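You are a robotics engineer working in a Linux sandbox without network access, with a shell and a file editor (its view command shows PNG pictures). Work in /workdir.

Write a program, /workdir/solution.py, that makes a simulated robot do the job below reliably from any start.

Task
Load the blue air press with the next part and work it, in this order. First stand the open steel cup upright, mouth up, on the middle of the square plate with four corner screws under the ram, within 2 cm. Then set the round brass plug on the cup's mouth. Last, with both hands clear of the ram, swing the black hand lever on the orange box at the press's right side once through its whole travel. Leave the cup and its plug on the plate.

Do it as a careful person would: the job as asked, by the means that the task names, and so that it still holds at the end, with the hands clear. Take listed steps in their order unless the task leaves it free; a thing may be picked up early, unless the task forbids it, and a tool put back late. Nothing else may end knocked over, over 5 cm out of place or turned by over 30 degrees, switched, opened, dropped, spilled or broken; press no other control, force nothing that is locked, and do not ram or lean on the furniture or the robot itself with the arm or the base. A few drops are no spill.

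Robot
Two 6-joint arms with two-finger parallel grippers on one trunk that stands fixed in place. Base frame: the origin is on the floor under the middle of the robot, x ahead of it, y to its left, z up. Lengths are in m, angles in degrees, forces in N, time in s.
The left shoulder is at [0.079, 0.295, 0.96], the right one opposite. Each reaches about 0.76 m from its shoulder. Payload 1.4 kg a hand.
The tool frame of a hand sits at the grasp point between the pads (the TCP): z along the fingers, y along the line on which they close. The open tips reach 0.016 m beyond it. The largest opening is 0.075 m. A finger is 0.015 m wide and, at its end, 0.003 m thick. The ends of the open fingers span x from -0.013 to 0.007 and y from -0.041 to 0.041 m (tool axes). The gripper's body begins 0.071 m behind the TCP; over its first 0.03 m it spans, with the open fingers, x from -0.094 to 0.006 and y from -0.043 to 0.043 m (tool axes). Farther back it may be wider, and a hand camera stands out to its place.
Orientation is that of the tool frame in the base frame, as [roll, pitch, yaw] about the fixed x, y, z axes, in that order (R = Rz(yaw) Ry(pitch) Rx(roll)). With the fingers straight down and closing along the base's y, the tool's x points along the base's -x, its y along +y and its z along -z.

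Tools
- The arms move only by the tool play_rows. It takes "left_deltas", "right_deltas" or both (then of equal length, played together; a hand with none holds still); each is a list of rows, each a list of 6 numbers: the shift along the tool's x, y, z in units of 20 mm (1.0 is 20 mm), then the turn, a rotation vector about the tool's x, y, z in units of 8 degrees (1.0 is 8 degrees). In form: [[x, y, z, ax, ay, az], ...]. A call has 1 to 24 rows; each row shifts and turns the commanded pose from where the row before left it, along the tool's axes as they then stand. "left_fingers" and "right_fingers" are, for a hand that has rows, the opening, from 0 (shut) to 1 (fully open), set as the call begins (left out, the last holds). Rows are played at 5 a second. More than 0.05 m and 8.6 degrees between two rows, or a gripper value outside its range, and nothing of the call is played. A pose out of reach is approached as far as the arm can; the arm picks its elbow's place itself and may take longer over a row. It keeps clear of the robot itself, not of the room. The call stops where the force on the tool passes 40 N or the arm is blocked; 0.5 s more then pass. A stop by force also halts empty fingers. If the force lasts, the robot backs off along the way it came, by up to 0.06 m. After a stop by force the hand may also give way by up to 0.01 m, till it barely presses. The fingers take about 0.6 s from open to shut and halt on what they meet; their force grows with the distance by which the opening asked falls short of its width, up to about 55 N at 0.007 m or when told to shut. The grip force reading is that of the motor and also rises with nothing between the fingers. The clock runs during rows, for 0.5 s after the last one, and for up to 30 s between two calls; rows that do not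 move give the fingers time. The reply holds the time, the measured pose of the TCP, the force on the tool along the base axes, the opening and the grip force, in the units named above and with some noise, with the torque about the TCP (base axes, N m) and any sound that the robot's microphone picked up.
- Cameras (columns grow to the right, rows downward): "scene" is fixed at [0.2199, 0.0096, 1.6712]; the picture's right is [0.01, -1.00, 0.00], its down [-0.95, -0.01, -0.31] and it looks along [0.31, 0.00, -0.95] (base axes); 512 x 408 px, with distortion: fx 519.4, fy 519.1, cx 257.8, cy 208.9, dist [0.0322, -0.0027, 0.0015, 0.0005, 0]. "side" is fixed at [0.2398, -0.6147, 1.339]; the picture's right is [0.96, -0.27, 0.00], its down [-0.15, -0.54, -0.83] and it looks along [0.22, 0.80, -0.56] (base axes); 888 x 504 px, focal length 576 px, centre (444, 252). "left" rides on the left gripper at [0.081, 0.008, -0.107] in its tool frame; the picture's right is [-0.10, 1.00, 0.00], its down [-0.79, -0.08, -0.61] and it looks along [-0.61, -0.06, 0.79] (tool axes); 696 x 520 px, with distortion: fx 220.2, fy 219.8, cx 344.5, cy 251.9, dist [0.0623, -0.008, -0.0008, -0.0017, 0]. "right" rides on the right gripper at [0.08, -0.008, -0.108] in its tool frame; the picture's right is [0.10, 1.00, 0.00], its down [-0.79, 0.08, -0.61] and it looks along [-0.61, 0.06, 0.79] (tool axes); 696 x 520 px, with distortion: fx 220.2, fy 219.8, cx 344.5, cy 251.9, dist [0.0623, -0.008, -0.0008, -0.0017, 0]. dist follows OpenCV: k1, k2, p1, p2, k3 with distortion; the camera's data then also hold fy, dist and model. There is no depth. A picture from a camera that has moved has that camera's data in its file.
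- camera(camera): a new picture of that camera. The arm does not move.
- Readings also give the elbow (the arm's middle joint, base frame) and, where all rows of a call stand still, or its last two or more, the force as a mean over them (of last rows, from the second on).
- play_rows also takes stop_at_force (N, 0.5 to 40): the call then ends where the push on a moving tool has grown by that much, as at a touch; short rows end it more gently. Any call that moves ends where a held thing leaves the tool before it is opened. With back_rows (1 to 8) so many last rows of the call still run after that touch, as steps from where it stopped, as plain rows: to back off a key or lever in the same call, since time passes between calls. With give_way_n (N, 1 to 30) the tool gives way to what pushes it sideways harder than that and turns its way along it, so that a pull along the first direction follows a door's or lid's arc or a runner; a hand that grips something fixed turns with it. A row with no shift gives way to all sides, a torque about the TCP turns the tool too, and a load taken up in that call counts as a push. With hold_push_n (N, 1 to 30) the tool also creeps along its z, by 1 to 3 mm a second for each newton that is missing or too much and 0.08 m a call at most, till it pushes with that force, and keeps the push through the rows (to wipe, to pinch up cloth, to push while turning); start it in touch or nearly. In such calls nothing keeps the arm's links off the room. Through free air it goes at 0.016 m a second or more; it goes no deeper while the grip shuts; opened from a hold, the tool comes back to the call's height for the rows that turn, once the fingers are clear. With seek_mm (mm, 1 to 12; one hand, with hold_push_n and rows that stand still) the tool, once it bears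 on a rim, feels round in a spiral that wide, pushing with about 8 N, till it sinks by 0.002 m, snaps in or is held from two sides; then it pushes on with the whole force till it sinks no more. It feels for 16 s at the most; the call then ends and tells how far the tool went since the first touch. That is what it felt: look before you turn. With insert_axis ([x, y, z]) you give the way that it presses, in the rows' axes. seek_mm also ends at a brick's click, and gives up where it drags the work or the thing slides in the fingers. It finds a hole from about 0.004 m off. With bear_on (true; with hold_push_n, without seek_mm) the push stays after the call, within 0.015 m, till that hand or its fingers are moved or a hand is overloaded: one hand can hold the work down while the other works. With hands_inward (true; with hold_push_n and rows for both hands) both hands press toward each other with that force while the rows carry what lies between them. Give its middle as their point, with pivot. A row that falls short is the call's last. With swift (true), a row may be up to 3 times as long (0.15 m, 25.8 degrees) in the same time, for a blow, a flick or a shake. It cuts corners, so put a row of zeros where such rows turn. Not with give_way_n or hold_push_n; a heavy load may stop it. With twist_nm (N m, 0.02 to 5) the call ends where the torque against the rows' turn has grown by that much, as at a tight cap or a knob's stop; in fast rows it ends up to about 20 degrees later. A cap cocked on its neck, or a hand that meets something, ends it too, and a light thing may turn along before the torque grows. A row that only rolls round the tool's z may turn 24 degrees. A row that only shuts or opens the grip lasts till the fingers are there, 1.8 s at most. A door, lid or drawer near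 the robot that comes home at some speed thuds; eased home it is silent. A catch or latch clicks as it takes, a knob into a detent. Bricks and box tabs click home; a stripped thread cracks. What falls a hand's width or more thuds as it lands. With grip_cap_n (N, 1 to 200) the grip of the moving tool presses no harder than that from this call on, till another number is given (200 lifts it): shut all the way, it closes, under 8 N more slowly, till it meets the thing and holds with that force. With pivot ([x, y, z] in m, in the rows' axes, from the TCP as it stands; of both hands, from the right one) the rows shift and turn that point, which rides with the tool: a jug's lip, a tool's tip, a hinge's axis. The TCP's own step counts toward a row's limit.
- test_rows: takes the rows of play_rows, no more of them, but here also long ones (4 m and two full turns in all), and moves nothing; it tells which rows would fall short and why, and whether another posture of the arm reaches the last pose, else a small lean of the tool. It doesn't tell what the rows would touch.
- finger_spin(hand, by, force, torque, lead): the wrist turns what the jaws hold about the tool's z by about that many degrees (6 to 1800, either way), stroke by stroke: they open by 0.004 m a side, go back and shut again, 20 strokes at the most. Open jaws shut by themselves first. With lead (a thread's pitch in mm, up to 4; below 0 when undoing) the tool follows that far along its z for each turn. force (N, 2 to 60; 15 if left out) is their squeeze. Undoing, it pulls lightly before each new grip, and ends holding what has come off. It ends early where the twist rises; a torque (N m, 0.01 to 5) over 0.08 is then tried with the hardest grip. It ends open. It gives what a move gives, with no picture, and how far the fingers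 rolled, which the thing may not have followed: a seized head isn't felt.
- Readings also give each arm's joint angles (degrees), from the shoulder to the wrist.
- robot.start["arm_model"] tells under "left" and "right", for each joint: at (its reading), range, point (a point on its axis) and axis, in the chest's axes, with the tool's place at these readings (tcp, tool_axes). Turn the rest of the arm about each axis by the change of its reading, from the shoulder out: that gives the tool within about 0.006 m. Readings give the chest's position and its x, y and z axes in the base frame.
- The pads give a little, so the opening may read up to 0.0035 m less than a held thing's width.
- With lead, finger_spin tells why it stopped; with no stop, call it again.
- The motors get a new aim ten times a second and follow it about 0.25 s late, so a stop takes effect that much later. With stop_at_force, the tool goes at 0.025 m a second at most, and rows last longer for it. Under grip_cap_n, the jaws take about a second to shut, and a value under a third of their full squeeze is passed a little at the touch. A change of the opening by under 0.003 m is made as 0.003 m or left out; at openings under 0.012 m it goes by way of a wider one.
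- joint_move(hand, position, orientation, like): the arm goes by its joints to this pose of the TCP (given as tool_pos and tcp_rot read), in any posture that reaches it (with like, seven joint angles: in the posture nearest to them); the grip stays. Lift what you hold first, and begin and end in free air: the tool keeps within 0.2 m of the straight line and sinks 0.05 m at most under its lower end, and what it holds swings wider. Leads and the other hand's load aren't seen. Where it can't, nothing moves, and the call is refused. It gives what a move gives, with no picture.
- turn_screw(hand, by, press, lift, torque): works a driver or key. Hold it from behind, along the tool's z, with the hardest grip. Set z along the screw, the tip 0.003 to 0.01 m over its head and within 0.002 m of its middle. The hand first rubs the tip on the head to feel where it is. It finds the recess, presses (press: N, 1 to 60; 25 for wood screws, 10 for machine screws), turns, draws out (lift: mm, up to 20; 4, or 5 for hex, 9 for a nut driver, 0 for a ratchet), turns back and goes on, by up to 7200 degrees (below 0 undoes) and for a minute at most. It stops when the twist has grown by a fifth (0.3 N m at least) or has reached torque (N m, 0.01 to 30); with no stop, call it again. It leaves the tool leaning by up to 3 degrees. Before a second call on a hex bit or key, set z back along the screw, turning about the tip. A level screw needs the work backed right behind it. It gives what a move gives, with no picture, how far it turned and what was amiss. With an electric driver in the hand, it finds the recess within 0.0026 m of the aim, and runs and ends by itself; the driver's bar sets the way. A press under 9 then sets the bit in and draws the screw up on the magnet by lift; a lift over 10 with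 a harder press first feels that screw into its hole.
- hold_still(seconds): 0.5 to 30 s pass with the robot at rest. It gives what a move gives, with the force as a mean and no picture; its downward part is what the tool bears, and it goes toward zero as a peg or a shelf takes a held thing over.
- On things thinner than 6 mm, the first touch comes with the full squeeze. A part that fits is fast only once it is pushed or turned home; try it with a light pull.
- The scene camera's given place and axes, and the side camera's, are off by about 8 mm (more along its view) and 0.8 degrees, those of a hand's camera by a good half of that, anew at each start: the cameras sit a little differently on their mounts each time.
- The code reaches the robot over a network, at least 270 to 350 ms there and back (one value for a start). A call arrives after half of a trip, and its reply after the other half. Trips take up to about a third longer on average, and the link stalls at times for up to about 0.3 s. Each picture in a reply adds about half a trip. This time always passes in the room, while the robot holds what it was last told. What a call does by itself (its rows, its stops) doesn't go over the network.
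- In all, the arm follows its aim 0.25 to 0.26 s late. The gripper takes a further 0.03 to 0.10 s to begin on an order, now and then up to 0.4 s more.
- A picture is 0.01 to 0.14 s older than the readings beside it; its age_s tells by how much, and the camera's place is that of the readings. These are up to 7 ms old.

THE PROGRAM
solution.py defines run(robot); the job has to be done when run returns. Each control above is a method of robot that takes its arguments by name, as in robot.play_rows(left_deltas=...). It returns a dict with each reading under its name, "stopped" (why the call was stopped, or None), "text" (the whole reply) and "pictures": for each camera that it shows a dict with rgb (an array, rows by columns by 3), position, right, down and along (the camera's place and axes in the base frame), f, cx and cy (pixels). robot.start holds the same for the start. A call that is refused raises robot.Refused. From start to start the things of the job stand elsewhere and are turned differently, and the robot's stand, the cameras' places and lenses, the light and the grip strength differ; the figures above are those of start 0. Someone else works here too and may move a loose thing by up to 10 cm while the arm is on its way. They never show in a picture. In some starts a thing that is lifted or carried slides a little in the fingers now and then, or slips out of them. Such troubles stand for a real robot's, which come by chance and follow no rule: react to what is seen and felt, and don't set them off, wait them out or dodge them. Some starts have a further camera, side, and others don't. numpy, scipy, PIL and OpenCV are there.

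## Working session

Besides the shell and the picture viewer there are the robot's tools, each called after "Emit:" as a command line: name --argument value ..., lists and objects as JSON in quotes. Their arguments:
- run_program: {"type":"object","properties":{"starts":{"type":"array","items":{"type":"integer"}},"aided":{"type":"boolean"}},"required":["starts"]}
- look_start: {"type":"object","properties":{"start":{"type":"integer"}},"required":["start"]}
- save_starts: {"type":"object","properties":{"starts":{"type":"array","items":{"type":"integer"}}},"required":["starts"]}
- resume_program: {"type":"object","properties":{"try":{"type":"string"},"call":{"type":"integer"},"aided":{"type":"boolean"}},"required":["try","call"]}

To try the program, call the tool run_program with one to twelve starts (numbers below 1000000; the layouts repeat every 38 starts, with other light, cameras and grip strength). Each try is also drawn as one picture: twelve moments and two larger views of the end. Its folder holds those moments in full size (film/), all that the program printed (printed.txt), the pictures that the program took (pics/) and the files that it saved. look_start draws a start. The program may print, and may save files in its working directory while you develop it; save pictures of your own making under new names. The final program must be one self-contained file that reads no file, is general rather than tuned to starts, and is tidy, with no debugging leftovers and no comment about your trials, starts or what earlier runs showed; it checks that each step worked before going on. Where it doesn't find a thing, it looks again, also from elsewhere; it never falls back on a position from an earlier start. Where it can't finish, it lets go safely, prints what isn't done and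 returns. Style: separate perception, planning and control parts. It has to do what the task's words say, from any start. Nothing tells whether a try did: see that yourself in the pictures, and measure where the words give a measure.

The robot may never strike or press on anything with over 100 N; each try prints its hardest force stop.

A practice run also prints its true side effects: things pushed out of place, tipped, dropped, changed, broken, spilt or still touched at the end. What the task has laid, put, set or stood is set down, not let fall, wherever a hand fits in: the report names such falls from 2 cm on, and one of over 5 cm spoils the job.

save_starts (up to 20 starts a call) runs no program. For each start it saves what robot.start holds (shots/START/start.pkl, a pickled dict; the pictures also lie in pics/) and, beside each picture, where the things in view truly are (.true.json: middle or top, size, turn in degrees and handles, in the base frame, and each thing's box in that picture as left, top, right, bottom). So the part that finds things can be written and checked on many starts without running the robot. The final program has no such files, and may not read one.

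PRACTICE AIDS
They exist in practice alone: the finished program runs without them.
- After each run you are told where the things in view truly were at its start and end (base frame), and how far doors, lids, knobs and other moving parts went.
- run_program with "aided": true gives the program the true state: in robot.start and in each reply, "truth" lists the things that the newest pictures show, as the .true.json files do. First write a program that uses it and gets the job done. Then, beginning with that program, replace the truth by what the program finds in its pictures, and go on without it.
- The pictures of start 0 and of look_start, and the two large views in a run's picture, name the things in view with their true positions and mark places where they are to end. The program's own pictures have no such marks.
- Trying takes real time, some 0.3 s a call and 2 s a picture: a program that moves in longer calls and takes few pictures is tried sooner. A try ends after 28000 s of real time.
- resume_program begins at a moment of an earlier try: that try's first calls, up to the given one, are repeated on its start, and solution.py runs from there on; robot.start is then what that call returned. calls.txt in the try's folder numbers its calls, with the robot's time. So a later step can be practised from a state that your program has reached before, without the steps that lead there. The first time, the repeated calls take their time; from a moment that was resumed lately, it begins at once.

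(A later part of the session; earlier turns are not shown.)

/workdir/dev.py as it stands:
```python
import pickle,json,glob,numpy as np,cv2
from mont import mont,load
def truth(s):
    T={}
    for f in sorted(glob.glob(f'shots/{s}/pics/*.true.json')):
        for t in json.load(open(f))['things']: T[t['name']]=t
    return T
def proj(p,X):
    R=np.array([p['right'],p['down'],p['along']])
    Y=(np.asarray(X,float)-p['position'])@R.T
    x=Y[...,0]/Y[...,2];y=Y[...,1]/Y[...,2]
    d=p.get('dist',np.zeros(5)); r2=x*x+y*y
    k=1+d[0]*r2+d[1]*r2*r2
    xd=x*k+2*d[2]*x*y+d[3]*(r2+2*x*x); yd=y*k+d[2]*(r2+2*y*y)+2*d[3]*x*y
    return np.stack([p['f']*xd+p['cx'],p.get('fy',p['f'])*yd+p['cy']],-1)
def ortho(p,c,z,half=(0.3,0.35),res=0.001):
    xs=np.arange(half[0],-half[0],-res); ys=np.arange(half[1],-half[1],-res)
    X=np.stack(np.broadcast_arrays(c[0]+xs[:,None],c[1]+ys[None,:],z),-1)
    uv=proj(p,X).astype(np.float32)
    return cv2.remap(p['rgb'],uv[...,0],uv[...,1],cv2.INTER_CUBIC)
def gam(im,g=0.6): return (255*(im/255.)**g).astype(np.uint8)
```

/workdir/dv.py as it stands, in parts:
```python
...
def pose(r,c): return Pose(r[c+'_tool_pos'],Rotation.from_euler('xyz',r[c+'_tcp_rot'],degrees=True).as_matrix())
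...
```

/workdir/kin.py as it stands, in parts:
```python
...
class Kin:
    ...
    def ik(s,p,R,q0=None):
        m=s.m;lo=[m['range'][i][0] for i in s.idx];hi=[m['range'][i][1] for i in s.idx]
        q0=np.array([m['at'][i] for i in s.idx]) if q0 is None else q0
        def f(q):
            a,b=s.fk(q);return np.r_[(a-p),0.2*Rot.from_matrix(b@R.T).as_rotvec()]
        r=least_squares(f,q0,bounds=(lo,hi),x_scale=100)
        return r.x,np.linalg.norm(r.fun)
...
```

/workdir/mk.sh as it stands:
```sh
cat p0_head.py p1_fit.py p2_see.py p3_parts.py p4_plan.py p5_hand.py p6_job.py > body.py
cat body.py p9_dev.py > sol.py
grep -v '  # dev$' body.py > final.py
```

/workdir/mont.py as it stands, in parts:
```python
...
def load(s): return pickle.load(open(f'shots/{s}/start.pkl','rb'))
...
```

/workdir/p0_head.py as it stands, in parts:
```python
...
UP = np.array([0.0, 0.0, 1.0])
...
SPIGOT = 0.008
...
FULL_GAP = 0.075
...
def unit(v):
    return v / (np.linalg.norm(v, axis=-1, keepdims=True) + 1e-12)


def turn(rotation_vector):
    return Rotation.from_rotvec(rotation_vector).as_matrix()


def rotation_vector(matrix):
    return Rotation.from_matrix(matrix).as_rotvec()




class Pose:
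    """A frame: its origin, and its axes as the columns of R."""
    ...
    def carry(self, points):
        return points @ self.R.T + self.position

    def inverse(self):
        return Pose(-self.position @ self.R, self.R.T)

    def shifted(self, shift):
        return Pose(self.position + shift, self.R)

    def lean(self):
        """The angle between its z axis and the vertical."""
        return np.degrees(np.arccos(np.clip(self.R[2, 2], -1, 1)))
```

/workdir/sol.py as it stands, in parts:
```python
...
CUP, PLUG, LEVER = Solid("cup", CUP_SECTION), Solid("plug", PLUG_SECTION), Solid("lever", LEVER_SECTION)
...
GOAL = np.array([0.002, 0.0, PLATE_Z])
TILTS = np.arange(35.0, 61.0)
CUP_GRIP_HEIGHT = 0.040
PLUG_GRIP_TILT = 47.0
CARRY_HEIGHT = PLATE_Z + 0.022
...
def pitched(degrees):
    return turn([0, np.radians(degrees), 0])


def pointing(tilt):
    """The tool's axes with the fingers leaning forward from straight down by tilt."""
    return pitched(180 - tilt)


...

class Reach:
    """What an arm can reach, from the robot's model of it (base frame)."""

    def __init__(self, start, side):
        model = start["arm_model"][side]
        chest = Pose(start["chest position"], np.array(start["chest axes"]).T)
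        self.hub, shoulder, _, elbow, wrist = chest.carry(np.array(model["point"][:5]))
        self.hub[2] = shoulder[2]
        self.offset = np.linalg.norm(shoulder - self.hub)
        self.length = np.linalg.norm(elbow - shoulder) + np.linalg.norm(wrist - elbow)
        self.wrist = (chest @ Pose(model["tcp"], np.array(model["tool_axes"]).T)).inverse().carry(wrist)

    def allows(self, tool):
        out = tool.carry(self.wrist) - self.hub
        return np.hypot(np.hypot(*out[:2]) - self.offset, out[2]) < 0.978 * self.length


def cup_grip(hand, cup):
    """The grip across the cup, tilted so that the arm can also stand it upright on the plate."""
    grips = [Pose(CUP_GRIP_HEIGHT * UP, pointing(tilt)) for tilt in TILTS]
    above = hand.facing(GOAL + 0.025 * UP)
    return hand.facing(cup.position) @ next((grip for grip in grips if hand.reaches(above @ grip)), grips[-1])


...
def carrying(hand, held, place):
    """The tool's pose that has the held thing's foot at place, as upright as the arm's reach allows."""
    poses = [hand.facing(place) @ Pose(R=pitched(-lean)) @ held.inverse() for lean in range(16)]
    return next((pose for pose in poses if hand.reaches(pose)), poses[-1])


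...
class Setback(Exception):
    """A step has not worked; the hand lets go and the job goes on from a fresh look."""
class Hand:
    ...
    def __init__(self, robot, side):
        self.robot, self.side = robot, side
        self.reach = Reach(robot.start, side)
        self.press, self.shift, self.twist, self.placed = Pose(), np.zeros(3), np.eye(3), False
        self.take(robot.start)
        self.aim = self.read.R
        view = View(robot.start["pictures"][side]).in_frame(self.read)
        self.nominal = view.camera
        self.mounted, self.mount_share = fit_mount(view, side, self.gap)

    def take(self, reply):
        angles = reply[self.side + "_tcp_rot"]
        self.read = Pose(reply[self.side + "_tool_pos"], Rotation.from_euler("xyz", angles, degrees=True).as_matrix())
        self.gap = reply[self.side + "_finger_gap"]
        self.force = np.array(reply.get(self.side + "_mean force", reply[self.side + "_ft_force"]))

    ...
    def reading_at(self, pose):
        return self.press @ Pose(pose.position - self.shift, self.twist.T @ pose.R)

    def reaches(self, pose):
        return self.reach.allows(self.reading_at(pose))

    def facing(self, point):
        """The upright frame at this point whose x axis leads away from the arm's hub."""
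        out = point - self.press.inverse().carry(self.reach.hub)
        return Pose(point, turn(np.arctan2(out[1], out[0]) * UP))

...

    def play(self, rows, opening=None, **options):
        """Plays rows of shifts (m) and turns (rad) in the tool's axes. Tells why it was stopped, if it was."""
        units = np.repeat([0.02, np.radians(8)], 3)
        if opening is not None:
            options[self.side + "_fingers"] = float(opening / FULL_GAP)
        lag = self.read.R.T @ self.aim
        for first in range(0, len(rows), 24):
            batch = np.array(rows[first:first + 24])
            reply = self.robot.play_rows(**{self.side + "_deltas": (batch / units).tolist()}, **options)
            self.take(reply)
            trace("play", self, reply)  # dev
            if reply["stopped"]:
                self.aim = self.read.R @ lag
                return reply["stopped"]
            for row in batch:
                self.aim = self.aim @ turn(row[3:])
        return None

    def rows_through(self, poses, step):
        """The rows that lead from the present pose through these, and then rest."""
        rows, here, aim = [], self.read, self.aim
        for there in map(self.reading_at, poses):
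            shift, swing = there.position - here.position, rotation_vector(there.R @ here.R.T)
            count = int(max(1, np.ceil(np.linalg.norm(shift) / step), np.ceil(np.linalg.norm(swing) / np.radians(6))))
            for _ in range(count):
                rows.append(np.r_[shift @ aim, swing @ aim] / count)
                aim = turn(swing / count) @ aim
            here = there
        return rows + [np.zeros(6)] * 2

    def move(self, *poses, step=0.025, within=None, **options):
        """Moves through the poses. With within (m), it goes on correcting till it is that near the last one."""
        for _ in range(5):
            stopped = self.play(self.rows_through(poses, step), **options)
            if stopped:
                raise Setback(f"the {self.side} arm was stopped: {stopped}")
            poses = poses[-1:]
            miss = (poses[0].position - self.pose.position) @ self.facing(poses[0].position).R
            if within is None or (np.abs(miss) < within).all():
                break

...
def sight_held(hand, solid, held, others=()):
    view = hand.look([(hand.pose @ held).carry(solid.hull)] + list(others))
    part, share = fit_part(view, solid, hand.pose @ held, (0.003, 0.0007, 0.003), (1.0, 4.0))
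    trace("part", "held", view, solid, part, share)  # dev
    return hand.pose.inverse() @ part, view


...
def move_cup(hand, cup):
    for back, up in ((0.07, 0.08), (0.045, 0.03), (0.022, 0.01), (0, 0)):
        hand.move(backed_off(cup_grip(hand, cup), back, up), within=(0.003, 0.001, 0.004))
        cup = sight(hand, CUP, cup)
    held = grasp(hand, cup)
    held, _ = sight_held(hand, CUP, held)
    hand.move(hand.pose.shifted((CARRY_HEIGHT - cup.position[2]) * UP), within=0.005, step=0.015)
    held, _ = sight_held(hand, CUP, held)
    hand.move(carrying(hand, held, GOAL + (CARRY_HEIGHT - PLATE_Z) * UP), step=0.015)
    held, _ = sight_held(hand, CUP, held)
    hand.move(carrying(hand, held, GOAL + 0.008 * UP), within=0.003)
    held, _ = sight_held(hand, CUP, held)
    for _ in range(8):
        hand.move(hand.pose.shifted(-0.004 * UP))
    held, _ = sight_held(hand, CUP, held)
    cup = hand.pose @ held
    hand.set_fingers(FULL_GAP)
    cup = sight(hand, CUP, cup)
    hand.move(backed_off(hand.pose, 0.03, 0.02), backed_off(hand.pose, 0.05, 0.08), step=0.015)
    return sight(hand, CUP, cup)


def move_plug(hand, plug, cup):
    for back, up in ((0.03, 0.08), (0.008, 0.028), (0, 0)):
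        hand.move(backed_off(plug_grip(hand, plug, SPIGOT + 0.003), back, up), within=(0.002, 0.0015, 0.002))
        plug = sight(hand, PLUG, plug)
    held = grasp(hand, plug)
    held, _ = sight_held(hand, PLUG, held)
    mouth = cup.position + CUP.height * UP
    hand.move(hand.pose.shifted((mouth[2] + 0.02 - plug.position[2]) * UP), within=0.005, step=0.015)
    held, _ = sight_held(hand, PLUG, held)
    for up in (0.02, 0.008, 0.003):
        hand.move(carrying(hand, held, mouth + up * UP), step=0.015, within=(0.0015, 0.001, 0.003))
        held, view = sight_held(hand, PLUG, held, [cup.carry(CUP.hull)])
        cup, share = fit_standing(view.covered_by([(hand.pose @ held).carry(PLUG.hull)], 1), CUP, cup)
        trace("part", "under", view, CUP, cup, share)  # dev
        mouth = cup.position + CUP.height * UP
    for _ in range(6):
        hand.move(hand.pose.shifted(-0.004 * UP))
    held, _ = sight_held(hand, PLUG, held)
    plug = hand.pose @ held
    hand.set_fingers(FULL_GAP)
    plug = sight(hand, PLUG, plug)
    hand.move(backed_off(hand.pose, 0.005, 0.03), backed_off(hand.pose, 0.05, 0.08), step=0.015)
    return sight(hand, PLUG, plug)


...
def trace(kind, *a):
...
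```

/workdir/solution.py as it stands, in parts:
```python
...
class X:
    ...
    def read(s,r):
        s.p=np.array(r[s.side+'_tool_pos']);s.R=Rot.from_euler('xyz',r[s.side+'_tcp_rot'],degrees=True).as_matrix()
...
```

```bash
cd /workdir && cat > xs2.py <<'E'
from dv import *
from kin import Kin
L=pickle.load(open('runs/004_start0/log.pkl','rb'));st=L[0][2];K=Kin(st['arm_model']['left'],st['chest position'])
c=pose(st,'left')
for name,kw,r in L[1:20]:
    for row in kw.get('left_deltas',[]): c=c@Pose(np.array(row[:3])*0.02,turn(np.radians(row[3:])*8))
c19=c;m19=pose(L[19][2],'left');print('pitch lag',np.degrees(rotation_vector(m19.R.T@c.R)),(c.position-m19.position)*1000)
def show(tag,c,m,q,extra=''):
    qc,e=K.ik(c.position,c.R,q);qm,_=K.ik(m.position,m.R,q)
    print(tag,'lag',((c.position-m.position)*1000).round(0),round(np.linalg.norm(c.position-m.position)*1000),'rot',np.degrees(rotation_vector(m.R.T@c.R)).round(1),'dq',(qc-qm)[1:4].round(1),'qc',qc[1:4].round(1),'qread-qik',(q-qm)[1:4].round(1),extra)
X=pickle.load(open('runs/009_start0/x.pkl','rb'))
c=c19
for i,(a,_,cR,r) in enumerate(X[:25]):
    if i==1: c=c@Pose(R=pitched(-10))
    c=c@Pose(cR.T@np.array(a[0])/1000)
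    show(a[3],c,pose(r,'left'),np.array(r['left_joint angles'])[K.idx],str(np.round(r['left_wrist_torque'],2))+(r['stopped'] or '')[:9])
c=c19@Pose((m19.R@pitched(-11.8)).T@np.array([20,-9,110])/1000)
for p,e,q in (([0.5051,0.1182,0.9828],[180.0,40.5,158.5],[19.1,88.2,32.2]),([0.504,0.1182,0.9697],[179.9,43.3,158.5],[17.1,95.2,24.4]),([0.503,0.1184,0.965],[179.8,47.0,158.3],[14.6,101.6,16.8]),([0.5019,0.1192,0.9602],[179.8,51.4,158.4],[12.2,108.5,7.9])):
    show('E',c,Pose(p,Rotation.from_euler('xyz',e,degrees=True).as_matrix()),np.r_[22,q,90,0]);c=c@Pose(R=pitched(-5))
E
python xs2.py
```

```text
pitch lag [ -0.0836 -11.7393  -0.1665] [ 34.0953 -12.8326  57.5849]
up lag [ 24. -10.  60.] 66 rot [ -0.1 -11.4  -0.1] dq [-4.  -2.5 -4.9] qc [11.3 96.8 21.2] qread-qik [-0.   0.1 -0.1] [-0.09 -0.19  0.02]
fw lag [ 31. -12.  61.] 69 rot [ -0.2 -12.1  -0.2] dq [-2.1 -3.3 -6.8] qc [ 11.4 103.5   4.4] qread-qik [ 0.   0.1 -0.1] [-0.06 -0.13 -0.01]
up lag [ 30. -12.  65.] 72 rot [ -0.2 -12.4  -0.2] dq [-2.5 -3.5 -6.5] qc [ 10.9 101.7   6.6] qread-qik [ 0.1 -0.1  0.1] [-0.06 -0.12  0.  ]
up lag [ 29. -12.  68.] 75 rot [ -0.2 -12.7  -0.2] dq [-2.9 -3.5 -6.3] qc [10.6 99.8  8.9] qread-qik [-0.  0.  0.] [-0.06 -0.15 -0.02]
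up lag [ 26. -11.  69.] 74 rot [ -0.1 -12.7  -0.1] dq [-3.2 -3.2 -6.3] qc [10.3 97.9 11.1] qread-qik [-0.1  0.1 -0.1] [-0.07 -0.13  0.02]
rest lag [ 26. -11.  68.] 74 rot [ -0.1 -12.6  -0.1] dq [-3.1 -3.3 -6.2] qc [10.3 97.9 11.1] qread-qik [-0.  0. -0.] [-0.05 -0.15  0.01]
down lag [ 29. -12.  56.] 64 rot [ -0.1 -12.   -0.1] dq [-2.1 -2.2 -7.8] qc [ 11.4 103.5   4.4] qread-qik [0.  0.1 0. ] [0.01 0.01 0.02]
fw lag [ 29. -12.  64.] 71 rot [ -0.2 -12.1  -0.2] dq [-2.5 -3.1 -6.6] qc [17.  96.2  6.1] qread-qik [ 0.   0.  -0.1] [-0.07 -0.16 -0.01]
up lag [ 29. -12.  69.] 76 rot [ -0.2 -12.6  -0.2] dq [-2.8 -3.6 -6.2] qc [16.6 94.4  8.2] qread-qik [ 0.  -0.1  0. ] [-0.09 -0.12 -0.01]
up lag [ 27. -12.  71.] 77 rot [ -0.3 -12.8  -0.3] dq [-3.1 -3.4 -6.3] qc [16.3 92.5 10.4] qread-qik [ 0. -0.  0.] [-0.09 -0.16  0.04]
up lag [ 26. -11.  72.] 78 rot [ -0.3 -12.9  -0.3] dq [-3.3 -3.5 -6.1] qc [16.1 90.5 12.7] qread-qik [0.1 0.  0. ] [-0.09 -0.13 -0.06]
rest lag [ 26. -11.  72.] 78 rot [ -0.3 -12.9  -0.3] dq [-3.3 -3.4 -6.2] qc [16.1 90.5 12.7] qread-qik [ 0.   0.  -0.1] [-0.08 -0.15 -0.02]
down lag [ 29. -12.  60.] 68 rot [ -0.2 -12.3  -0.2] dq [-2.4 -2.3 -7.6] qc [17.  96.2  6.1] qread-qik [-0.  0.  0.] [ 0.01  0.06 -0.03]
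fw lag [ 30. -13.  66.] 74 rot [ -0.3 -12.2  -0.2] dq [-2.2 -3.7 -6.3] qc [22.7 88.2  8.3] qread-qik [ 0.1 -0.1  0.1] [-0.07 -0.16 -0.04]
up lag [ 29. -12.  69.] 76 rot [ -0.3 -12.5  -0.3] dq [-2.6 -3.6 -6.3] qc [22.4 86.4 10.5] qread-qik [-0.1  0.   0. ] [-0.1  -0.14 -0.03]
up lag [ 28. -12.  71.] 77 rot [ -0.3 -12.8  -0.3] dq [-2.8 -3.6 -6.4] qc [22.2 84.4 12.7] qread-qik [-0.   0.1 -0.1] [-0.05 -0.13 -0.04]
up lag [ 27. -12.  73.] 78 rot [ -0.3 -12.9  -0.3] dq [-2.9 -3.8 -6.3] qc [22.1 82.3 14.9] qread-qik [ 0.   0.  -0.1] [-0.08 -0.12 -0.04]
rest lag [ 27. -12.  73.] 78 rot [ -0.3 -12.9  -0.3] dq [-2.9 -3.7 -6.3] qc [22.1 82.3 14.9] qread-qik [ 0.   0.1 -0.1] [-0.02 -0.14  0.  ]
down lag [ 28. -13.  61.] 68 rot [ -0.2 -12.3  -0.3] dq [-2.4 -2.1 -7.8] qc [22.7 88.2  8.3] qread-qik [ 0.1 -0.1 -0. ] [ 0.01  0.03 -0.05]
fw lag [ 28. -13.  70.] 76 rot [ -0.1 -12.3  -0.3] dq [-2.5 -3.7 -6.1] qc [28.8 79.2 11.3] qread-qik [-0.  -0.   0.1] [-0.09 -0.16 -0.01]
up lag [ 28. -13.  73.] 79 rot [ -0.2 -12.7  -0.3] dq [-2.7 -4.  -6.1] qc [28.6 77.2 13.4] qread-qik [ 0.1 -0.1 -0. ] [-0.01 -0.12 -0.05]
up lag [ 27. -12.  74.] 80 rot [ -0.2 -12.7  -0.3] dq [-2.7 -4.1 -5.9] qc [28.5 75.2 15.7] qread-qik [ 0.1 -0.1 -0. ] [-0.07 -0.12 -0.06]
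up lag [ 26. -12.  73.] 78 rot [ -0.2 -12.6  -0.3] dq [-2.7 -3.8 -6.1] qc [28.5 72.9 17.9] qread-qik [ 0.  -0.1  0. ] [-0.07 -0.15 -0.03]
rest lag [ 26. -12.  73.] 78 rot [ -0.2 -12.6  -0.3] dq [-2.7 -3.8 -6.1] qc [28.5 72.9 17.9] qread-qik [ 0. -0.  0.] [-0.08 -0.18 -0.04]
down lag [ 57. -25. 116.] 131 rot [ -0.1 -23.1  -0.4] dq [ -5.2  -4.4 -13.5] qc [28.8 79.2 11.3] qread-qik [-0.  0. -0.] [-0.1  -0.22  0.02]stopped i
E lag [23. -9. 51.] 57 rot [ -0.1 -10.2  -0.1] dq [-2.4 -2.6 -5.2] qc [16.7 85.5 27.1] qread-qik [-0.   0.1 -0.1] 
E lag [25. -9. 64.] 69 rot [ -0.  -12.4  -0.1] dq [-3.9 -2.  -6.6] qc [13.2 93.2 17.9] qread-qik [ 0. -0. -0.] 
E lag [ 26. -10.  69.] 74 rot [ -0.1 -13.7  -0.2] dq [-4.3 -1.3 -8.2] qc [ 10.4 100.3   8.6] qread-qik [-0.   0.1 -0. ] 
E lag [ 27. -10.  73.] 79 rot [ -0.  -14.3  -0.1] dq [-4.  -1.8 -8.6] qc [  8.2 106.7  -0.6] qread-qik [-0.  0. -0.] 
```

```bash
cd /workdir && python - <<'E'
s=open('p4_plan.py').read()
a=s.index('class Reach');b=s.index('def cup_grip')
s=s[:a]+'''class ArmModel:
    """What an arm can reach and how it gives under a load, from the robot's model of it (base frame)."""

    STIFFNESS = (80.0, 80.0, 10.5)  # shoulder, elbow and wrist, N m per radian

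    def __init__(self, start, side):
        model = start["arm_model"][side]
        chest = Pose(start["chest position"], np.array(start["chest axes"]).T)
        self.hub, shoulder, _, elbow, wrist = chest.carry(np.array(model["point"][:5]))
        self.hub[2] = shoulder[2]
        self.offset, self.upper, self.fore = np.linalg.norm([shoulder - self.hub, elbow - shoulder, wrist - elbow], axis=1)
        self.wrist = (chest @ Pose(model["tcp"], np.array(model["tool_axes"]).T)).inverse().carry(wrist)

    def joints(self, tool):
        """Where the shoulder, the elbow and the wrist are, and the axis about which all three lift the hand."""
        wrist = tool.carry(self.wrist)
        out = unit((wrist - self.hub) * [1, 1, 0])
        shoulder, axis = self.hub + self.offset * out, np.cross(out, UP)
        span = np.linalg.norm(wrist - shoulder)
        rise = np.arccos(min(1.0, (self.upper ** 2 + span ** 2 - self.fore ** 2) / (2 * self.upper * span)))
        return (shoulder, shoulder + self.upper * turn(rise * axis) @ unit(wrist - shoulder), wrist), axis

    def allows(self, tool):
        (shoulder, _, wrist), _ = self.joints(tool)
        return np.linalg.norm(wrist - shoulder) < 0.978 * (self.upper + self.fore)

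    def command_for(self, tool, load):
        """The pose to command so that the tool rests at this one with load (N) hanging from it."""
        joints, axis = self.joints(tool)
        command = tool
        for joint, stiffness in reversed(list(zip(joints, self.STIFFNESS))):
            torque = load * np.cross(tool.position - joint, UP) @ axis
            command = Pose(joint, turn(torque / stiffness * axis)) @ Pose(-joint) @ command
        return command


'''+s[b:]
s=s.replace("CUP_GRIP_HEIGHT = 0.040","CUP_WEIGHT, PLUG_WEIGHT = 9.3, 4.5\nCUP_GRIP_HEIGHT = 0.040")
open('p4_plan.py','w').write(s)
s=open('p5_hand.py').read()
s=s.replace("self.reach = Reach(","self.arm = ArmModel(").replace("self.reach.","self.arm.")
s=s.replace("        self.aim = self.read.R\n        view","        self.aim, self.load = self.read.R, 0.0\n        view")
a=s.index('    def play(')
s=s[:a]+'''    def play(self, rows, opening=None, **options):
        """Plays rows of shifts (m) and turns (rad) in the tool's axes. A stop is a Setback."""
        units = np.repeat([0.02, np.radians(8)], 3)
        if opening is not None:
            options[self.side + "_fingers"] = float(opening / FULL_GAP)
        for first in range(0, len(rows), 24):
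            batch = np.array(rows[first:first + 24])
            reply = self.robot.play_rows(**{self.side + "_deltas": (batch / units).tolist()}, **options)
            self.take(reply)
            trace("play", self, reply)  # dev
            if reply["stopped"]:
                self.aim, self.load = self.read.R, 0.0
                raise Setback(f"the {self.side} arm was {reply['stopped']}")
            for row in batch:
                self.aim = self.aim @ turn(row[3:])

    def follow(self, legs, step=0.03, rest=2, **options):
        """Goes along legs, each a pose and the load (N) that the hand is to bear there, easing in and out of each."""
        rows, aim, here, load = [], self.aim, self.read, self.load
        command = self.arm.command_for(here, load)
        for pose, new_load in legs:
            there = self.reading_at(pose)
            length, angle = command.distance(self.arm.command_for(there, new_load))
            count = int(np.ceil(np.pi / 2 * max(length / step, angle / 7, 1e-3)))
            for part in (1 - np.cos(np.pi * np.arange(1, count + 1) / count)) / 2:
                goal = self.arm.command_for(here.toward(there, part), load + part * (new_load - load))
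                swing = rotation_vector(goal.R @ command.R.T)
                rows.append(np.r_[(goal.position - command.position) @ aim, swing @ aim])
                command, aim = goal, turn(swing) @ aim
            here, load = there, new_load
        self.load = load
        self.play(rows + [np.zeros(6)] * rest, **options)

    def move(self, *poses, within=None, **options):
        """Moves through the poses. With within (m), it goes on correcting till it is that near the last one."""
        for _ in range(5):
            self.follow([(pose, self.load) for pose in poses], **options)
            poses = poses[-1:]
            miss = (poses[0].position - self.pose.position) @ self.facing(poses[0].position).R
            if within is None or (np.abs(miss) < within).all():
                break

    def set_fingers(self, opening):
        self.play([np.zeros(6)] * 5, opening)
'''
open('p5_hand.py','w').write(s)
s=open('p0_head.py').read()
s=s.replace('''    def lean(self):''','''    def toward(self, other, part):
        swing = rotation_vector(other.R @ self.R.T)
        return Pose(self.position + part * (other.position - self.position), turn(part * swing) @ self.R)

    def distance(self, other):
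        """The length and the angle between the two."""
        return np.linalg.norm(other.position - self.position), np.degrees(np.linalg.norm(rotation_vector(other.R @ self.R.T)))

    def lean(self):''')
open('p0_head.py','w').write(s)
s=open('p6_job.py').read()
a=s.index('    hand.move(hand.pose.shifted((CARRY_HEIGHT');b=s.index('    cup = hand.pose @ held')
s=s[:a]+'''    hand.follow([(hand.pose, CUP_WEIGHT), (hand.pose.shifted((CARRY_HEIGHT + 0.012 - cup.position[2]) * UP), CUP_WEIGHT)], step=0.012, rest=0)
    held, _ = sight_held(hand, CUP, held)
    down = carrying(hand, held, GOAL)
    hand.follow([(down.shifted(0.028 * UP), CUP_WEIGHT), (down, CUP_WEIGHT), (down, 0.0)], step=0.04, stop_at_force=40)
    held, _ = sight_held(hand, CUP, held)
'''+s[b:]
s=s.replace("    hand.move(hand.pose.shifted((mouth[2] + 0.02 - plug.position[2]) * UP), within=0.005, step=0.015)",
"    hand.follow([(hand.pose, PLUG_WEIGHT), (hand.pose.shifted((mouth[2] + 0.03 - plug.position[2]) * UP), PLUG_WEIGHT)], step=0.012)")
s=s.replace('''    for _ in range(6):
        hand.move(hand.pose.shifted(-0.004 * UP))
''','''    down = carrying(hand, held, mouth - SPIGOT * UP)
    hand.follow([(down, PLUG_WEIGHT)], step=0.004)
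    hand.follow([(down, 0.0)], step=0.008)
''')
open('p6_job.py','w').write(s)
E
sh mk.sh && cp sol.py solution.py && python -c "
from dv import *
L=pickle.load(open('runs/004_start0/log.pkl','rb'));a=ArmModel(L[0][2],'left');m=pose(L[19][2],'left');c=a.command_for(m,9.3);print((c.position-m.position)*1000,c.distance(m),a.joints(m),L[19][2]['left_elbow'])
for p,t in(((0.62,0.045,0.87),37),((0.66,0.005,0.86),50)):
    m=Pose(p,turn(np.arctan2(p[1]-.3,p[0]-.06)*UP)@pointing(t));c=a.command_for(m,9.3);print((c.position-m.position)*1000,c.distance(m))
"
```

```text
[ 33.9835 -14.106   50.4064] (np.float64(0.062407258909167145), np.float64(11.016759717544936)) ((array([0.0786, 0.2923, 0.9599]), array([0.1639, 0.2569, 1.2072]), array([0.3654, 0.1733, 1.0805])), array([-0.3834, -0.9236,  0.    ])) [0.164, 0.257, 1.2067]
[ 28.7157 -13.0717  71.1571] (np.float64(0.07783825782265782), np.float64(11.928100967337118))
[ 31.343  -15.4058  95.3206] (np.float64(0.1015171660950557), np.float64(14.93844091584356))
```

Emit:
run_program --starts '[0]' --aided true

```text
start 0: the program ran to its end; ended at 163 s after 84 calls; force stops 1, the hardest at 49 N; side effects: press lever is still touched; picture: runs/013_start0/film.png
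truly, at the start (base frame, m): steel housing middle [0.476, 0.138, 0.81], turned 150.0 degrees; press bolster top [0.61, 0.055, 0.795], turned -90.0 degrees; brass end plug middle [0.63, 0.239, 0.791], turned -90.0 degrees; press lever middle [0.529, -0.22, 0.723], turned to -25.0 degrees (shut -25.0, open 25.0)
truly, at the end (base frame, m): steel housing middle [0.612, 0.056, 0.825], turned 147.0 degrees; press bolster top [0.61, 0.055, 0.795], turned -90.0 degrees; brass end plug middle [0.612, 0.056, 0.858], turned -110.0 degrees; press lever middle [0.529, -0.22, 0.657], turned to 25.0 degrees (shut -25.0, open 25.0); press ram middle [0.61, 0.055, 1.04], slid to 0.3665 (shut 0.0, open 0.42)
truly, parts that move: press lever turns from -25 (shut) to 25 (open) degrees: -25 at the start, -25 to 25 on the way, 25 at the end; press ram slides from 0 (shut) to 420 (open) mm: 72.3 at the start, 72.3 to 366.5 on the way, 366.5 at the end
 723, in move
    self.follow([(pose, self.load) for pose in poses], **options)
    ~~~~~~~~~~~^^^^^^^^^^^^^^^^^^^^^^^^^^^^^^^^^^^^^^^^^^^^^^^^^^
  File "solution.py", line 718, in follow
    self.play(rows + [np.zeros(6)] * rest, **options)
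    ~~~~~~~~~^^^^^^^^^^^^^^^^^^^^^^^^^^^^^^^^^^^^^^^^
  File "solution.py", line 699, in play
    raise Setback(f"the {self.side} arm was {reply['stopped']}")
<run_path>.Setback: the right arm was stopped in row 2 (right hand): the force on the tool passed its limit at 49 N (the readings are from after the stop); the commanded pose is now the measured one
```

```bash
cd /workdir && tail -n +22 runs/013_start0/trace.txt | cut -c1-170
```

```text
14       held cup [-136.7   84.7  784.4] lean 0.7 sh 0.65 err [-2.3  1.8  4.4] true tilt 0
15 t33.1 l at [-134.2   83.5  861. ] tilt 35.1 F [  0.1  -0.3 -12.5] gap 68.4 54.5 
16    look l at [-136.2   83.8  857.7] shift [ 12.1   7.  -13. ] twist [1.8 4.5 0.9] sh 0.83
16       held cup [-138.5   84.1  816.8] lean 1.3 sh 0.64 err [-1.8  2.1  4.8] true tilt 1
17 t46.3 l at [  0.2   1.  838.7] tilt 35.6 F [ 6.2 -2.5  0.3] gap 68.4 54.7 
18    look l at [  0.8   3.1 838.8] shift [ 12.9   8.8 -13.2] twist [1.6 4.1 1.1] sh 0.59
18       held cup [ -1.   4. 798.] lean 0.4 sh 0.54 err [-2.8  3.1  3. ] true tilt 0
19 t48.9 l at [  0.9   3.  838.5] tilt 36.0 F [ 3.3 -1.1 -0.2] gap 75.1 0.1 
20    look l at [  0.9   3.5 838.8] shift [ 13.    9.1 -13.2] twist [1.5 4.1 1. ] sh 0.57
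20       sight cup [ -0.9   4.1 797.9] lean 0.4 sh 0.51 err [-2.8  3.2  2.9] true tilt 0
21 t53.2 l at [-43.5  21.5 911.5] tilt 35.8 F [ 2.4 -0.8 -1.9] gap 75.1 0.1 
22    look l at [-43.3  20.5 913.7] shift [ 12.8   7.6 -11.5] twist [2.  4.1 1.1] sh 0.67
22       sight cup [ -0.9   2.1 799.4] lean 0.5 sh 0.66 err [-2.7  0.9  4.4] true tilt 0
23 t57.4 l at [-11.2 185.4 900.9] tilt 36.0 F [ 1.6 -0.3  1.4] gap 75.1 0.1 
24 t58.8 l at [-12.5 186.5 891.7] tilt 35.4 F [-3.3  0.2  1.3] gap 75.1 0.1 
25 t60.3 l at [-12.7 187.1 882.3] tilt 34.6 F [-2.8 -0.1  1.1] gap 75.1 0.0 
26 t61.8 l at [-12.7 188.5 882.8] tilt 34.6 F [-5.2  0.2 -1.3] gap 75.1 0.0 
27 t63.2 l at [-11.5 187.8 884.7] tilt 34.9 F [-5.   0.1 -1.6] gap 75.1 0.1 
28    look l at [-12.8 181.  888.1] shift [11.4  0.5 -8.3] twist [0.8 4.6 1.1] sh 0.56
28       sight plug [ 20.1 185.1 781.5] lean 0.1 sh 0.45 err [0.1 1.1 1.5] true tilt 0
29 t65.9 l at [ 11.1 184.  843.1] tilt 35.7 F [-6.8  0.4  0.6] gap 75.1 0.0 
30 t67.3 l at [ 10.8 186.4 834. ] tilt 34.8 F [-5.6 -0.   0.8] gap 75.1 0.0 
31 t68.7 l at [ 11.4 186.1 834.6] tilt 34.9 F [ 1.6 -0.1 -0. ] gap 75.1 0.0 
32    look l at [ 12.1 185.2 833.7] shift [12.1 -0.8 -9.6] twist [0.6 4.5 1. ] sh 0.49
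32       sight plug [ 19.7 184.6 781.6] lean 0.2 sh 0.47 err [-0.3  0.6  1.6] true tilt 0
33 t72.1 l at [ 16.6 183.8 811.9] tilt 35.2 F [-2.8  0.2  1.5] gap 75.1 0.1 
34 t73.5 l at [ 17.  185.  806.7] tilt 35.1 F [-5.6  0.7  1.4] gap 75.1 0.1 
35    look l at [ 17.4 185.7 807.4] shift [12.2 -0.5 -9.2] twist [0.7 4.5 1. ] sh 0.54
35       sight plug [ 19.4 184.4 781.7] lean 0.3 sh 0.46 err [-0.6  0.5  1.7] true tilt 0
36 t77.2 l at [ 17.6 185.6 807.1] tilt 34.9 F [-3.8  0.   1.3] gap 61.1 54.5 
37    look l at [ 17.7 185.5 807.6] shift [12.1 -1.  -9.1] twist [0.8 4.5 1. ] sh 0.53
37       held plug [ 25.  184.2 779.2] lean 3.6 sh 0.57 err [ 4.3  0.1 -0.9] true tilt 0
38 t83.9 l at [ 18.7 184.8 897.2] tilt 34.0 F [-0.6 -0.2 -7.4] gap 61.1 54.7 
39    look l at [ 16.1 185.8 895. ] shift [  9.4  -0.3 -11.8] twist [1.  5.1 1.3] sh 0.58
39       held plug [ 23.6 185.1 865.9] lean 1.9 sh 0.73 err [ 3.3  1.  -0.1] true tilt 1
40 t89.9 l at [ -5.9   6.2 927.6] tilt 33.6 F [-10.7   4.7  -6.9] gap 61.1 54.7 
41 t91.7 l at [ -7.6   5.6 909.6] tilt 31.6 F [-3.4  1.7 -4.1] gap 61.1 54.7 
42    look l at [ -7.   14.5 909.6] shift [ 10.    8.4 -12.3] twist [2.1 4.3 1.3] sh 0.65
42       held plug [ -1.7  11.9 880.8] lean 1.5 sh 0.65 err [ 3.1 -2.4 -1.2] true tilt 3
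42       under cup [ -0.1   1.5 798.4] lean 0.8 sh 0.62 err [-1.8  0.3  3.4] true tilt 0
43 t94.3 l at [ -4.6   5.3 898.3] tilt 32.4 F [-1.6  0.9 -2.3] gap 61.1 55.0 
44 t95.7 l at [ -6.1   4.7 884.6] tilt 31.6 F [ 7.4 -3.4 -2.2] gap 61.1 54.7 
45 t97.3 l at [ -5.8   4.6 883.9] tilt 31.7 F [11.8 -5.2 -3.5] gap 61.1 55.7 
46 t99.0 l at [ -6.2   4.7 891.7] tilt 32.2 F [ 3.4 -1.4 -6.3] gap 61.1 55.5 
47 t100.5 l at [ -4.7   4.7 899.8] tilt 32.9 F [-3.8  1.8 -7.5] gap 61.1 55.0 
48    look l at [ -3.6   4.8 897.9] shift [ 10.8   8.4 -14.7] twist [1.9 4.6 1.1] sh 0.61
48       held plug [  1.1   1.  869.3] lean 1.1 sh 0.66 err [ 4.1 -1.8 -1.7] true tilt 2
48       under cup [  0.3   2.2 797.3] lean 1.1 sh 0.69 err [-1.1  1.   2.3] true tilt 0
49 t102.8 l at [ -4.4   4.1 893.7] tilt 32.6 F [ 2.2 -0.6 -4.6] gap 61.1 54.9 
50 t104.2 l at [ -4.5   5.6 896. ] tilt 32.5 F [-0.8  0.3 -4.8] gap 61.1 54.9 
51 t105.6 l at [ -6.1   5.9 888.3] tilt 31.8 F [-5.   2.4 -6. ] gap 61.1 55.3 
52 t107.1 l at [ -3.    4.8 889.4] tilt 32.6 F [ 2.9 -1.5 -3.7] gap 61.1 55.2 
53    look l at [ -3.4   5.1 890.7] shift [ 10.3   8.4 -13.8] twist [1.9 4.4 1. ] sh 0.61
53       held plug [  1.8   1.8 862. ] lean 0.8 sh 0.64 err [ 3.6 -1.2 -2. ] true tilt 2
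53       under cup [  0.1   2.4 797.5] lean 1.0 sh 0.70 err [-1.5  1.2  2.5] true tilt 0
54 t110.6 l at [ -5.    6.  881.5] tilt 32.1 F [-6.8  3.  -4.8] gap 61.1 55.2 
55 t113.5 l at [ -5.    5.4 877.7] tilt 31.9 F [-6.5  2.9 -0.8] gap 61.1 54.9 
56    look l at [ -4.3   5.3 881. ] shift [ 10.8   8.4 -10.8] twist [1.7 4.1 1. ] sh 0.60
56       held plug [ -1.7   3.3 854.1] lean 2.4 sh 0.64 err [ 1.7  0.1 -0.9] true tilt 3
57 t116.3 l at [ -4.4   5.4 880.7] tilt 32.3 F [-8.6  4.1 -1.2] gap 74.7 0.0 
58    look l at [ -4.2   5.1 881. ] shift [ 10.9   8.2 -10.8] twist [1.8 4.1 1. ] sh 0.60
58       sight plug [  4.    0.5 855.4] lean 0.4 sh 0.30 err [ 2.  -0.5  2.4] true tilt 11
59 t120.8 l at [-50.8  25.1 947. ] tilt 30.4 F [ 8.4 -4.   2.3] gap 74.7 0.1 
60    look l at [-50.7  23.7 949.3] shift [10.8  6.7 -9. ] twist [2.3 3.7 1.1] sh 0.67
60       sight plug [  1.3   0.3 853.6] lean 0.5 sh 0.39 err [-0.7 -0.7  0.6] true tilt 11
61 t125.2 l at [-201.8  149.3 1006.7] tilt 33.0 F [ 5.  -1.8  1.9] gap 74.7 0.1 
62    look l at [-200.1  147.  1008.2] shift [12.6  4.  -8. ] twist [1.5 4.  1. ] sh 0.77
62       survey cup [  4.   -0.3 795.5] lean 1.0 sh 0.66 err [ 2.3 -1.5  0.5] true tilt 0
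62       survey plug [134.5 -64.9 779.9] lean 0.8 sh 0.39 err [132.5 -65.9 -73.1] true tilt 11
63 t130.7 r at [-181.9 -276.7  889.9] tilt 29.9 F [-5.1 -2.4 -0.6] gap 75.1 0.1 
64 t132.1 r at [-176.6 -273.6  890.9] tilt 30.2 F [-3.8 -1.7 -0.3] gap 75.1 0.1 
65    look r at [-168.1 -274.   895.7] shift [ 8.5 -0.6  4.9] twist [-0.1 -2.1 -0.2] sh 0.73
66 t138.2 r at [-140.2 -273.8  802.3] tilt 30.4 F [-4.3  0.1  1.8] gap 55.1 0.0 
67    look r at [-139.5 -271.7  801.8] shift [9.3 1.5 4.7] twist [-0.3 -2.1  0. ] sh 0.62
68 t140.9 r at [-117.5 -276.   742.2] tilt 29.9 F [-4.8 -0.3  2.6] gap 55.1 0.1 
69    look r at [-114.4 -273.   742. ] shift [12.5  4.2  4.6] twist [-0.7 -2.2 -0.6] sh 0.60
70 t143.6 r at [-113.  -271.6  741.3] tilt 30.0 F [-2.4  0.1  1.5] gap 25.5 55.3 
71 TRUE LEVER -23.0
71 t145.0 r at [-114.9 -271.7  737.5] tilt 31.3 F [1.1 2.9 5.1] gap 25.5 54.8 
72 TRUE LEVER -22.0
72 t146.6 r at [-115.7 -272.2  735. ] tilt 32.0 F [-3.5  3.  10.4] gap 25.5 55.4 
73 TRUE LEVER -7.6
73 t148.3 r at [-123.3 -272.4  708. ] tilt 31.4 F [-2.6  3.5  6.6] gap 25.5 54.8 
74 TRUE LEVER -4.9
74 t149.8 r at [-124.  -272.6  702.9] tilt 31.3 F [-2.   3.8  6.3] gap 25.5 55.6 
75 TRUE LEVER 0.6
75 t151.1 r at [-124.9 -272.4  691.7] tilt 31.0 F [-1.9  4.2  6.2] gap 25.5 54.9 
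76 TRUE LEVER 0.7
76    look r at [-120.1 -270.4  695.2] shift [17.5  6.3  8.2] twist [ 0.9 -5.1 -0.9] sh 0.50
77 TRUE LEVER 8.4
77 t153.5 r at [-119.5 -271.1  680.6] tilt 31.9 F [-2.5  3.8  6.4] gap 25.5 54.7 
78 TRUE LEVER 12.7
78 t154.9 r at [-119.1 -271.4  672. ] tilt 31.9 F [0.8 3.4 5.8] gap 25.5 55.1 
79 TRUE LEVER 18.6
79 SOUND None snap
79 t156.3 r at [-116.8 -271.7  661.1] tilt 31.3 F [2.  3.  5.4] gap 25.5 55.0 
80 TRUE LEVER 24.0
80 SOUND None click
80 t157.8 r at [-113.3 -271.8  651.3] tilt 31.9 F [2.2 3.8 5.9] gap 25.5 55.1 
81 TRUE LEVER 25.0
81 t159.2 r at [-112.7 -272.2  649.2] tilt 30.5 F [-2.2  4.  14.2] gap 25.5 54.9 
82    look r at [-115.2 -274.4  654.5] shift [15.2  4.1 13.8] twist [ 2.1 -5.6  0.1] sh 0.71
83 t161.3 r at [-116.5 -274.9  650.6] tilt 27.3 F [-10.3   2.4  32.9] gap 25.5 54.8 
84 t162.5 r at [-111.  -271.9  657. ] tilt 27.7 F [ 0.2 -0.1  3.7] gap 25.5 55.0 stopped in row 2 (right hand): the force on the tool passed its limit at 49 N (the readin
Traceback (most recent call last):
  File "solution.py", line 885, in run
    _run(_Spy(robot))
    ~~~~^^^^^^^^^^^^^
  File "solution.py", line 839, in run
    work_lever(right)
    ~~~~~~~~~~^^^^^^^
  File "solution.py", line 822, in work_lever
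    hand.move(lever_grip(angle))
    ~~~~~~~~~^^^^^^^^^^^^^^^^^^^
  File "solution.py", line 723, in move
    self.follow([(pose, self.load) for pose in poses], **options)
    ~~~~~~~~~~~^^^^^^^^^^^^^^^^^^^^^^^^^^^^^^^^^^^^^^^^^^^^^^^^^^
  File "solution.py", line 718, in follow
    self.play(rows + [np.zeros(6)] * rest, **options)
    ~~~~~~~~~^^^^^^^^^^^^^^^^^^^^^^^^^^^^^^^^^^^^^^^^
  File "solution.py", line 699, in play
    raise Setback(f"the {self.side} arm was {reply['stopped']}")
<run_path>.Setback: the right arm was stopped in row 2 (right hand): the force on the tool passed its limit at 49 N (the readings are from after the stop); the commanded 
```

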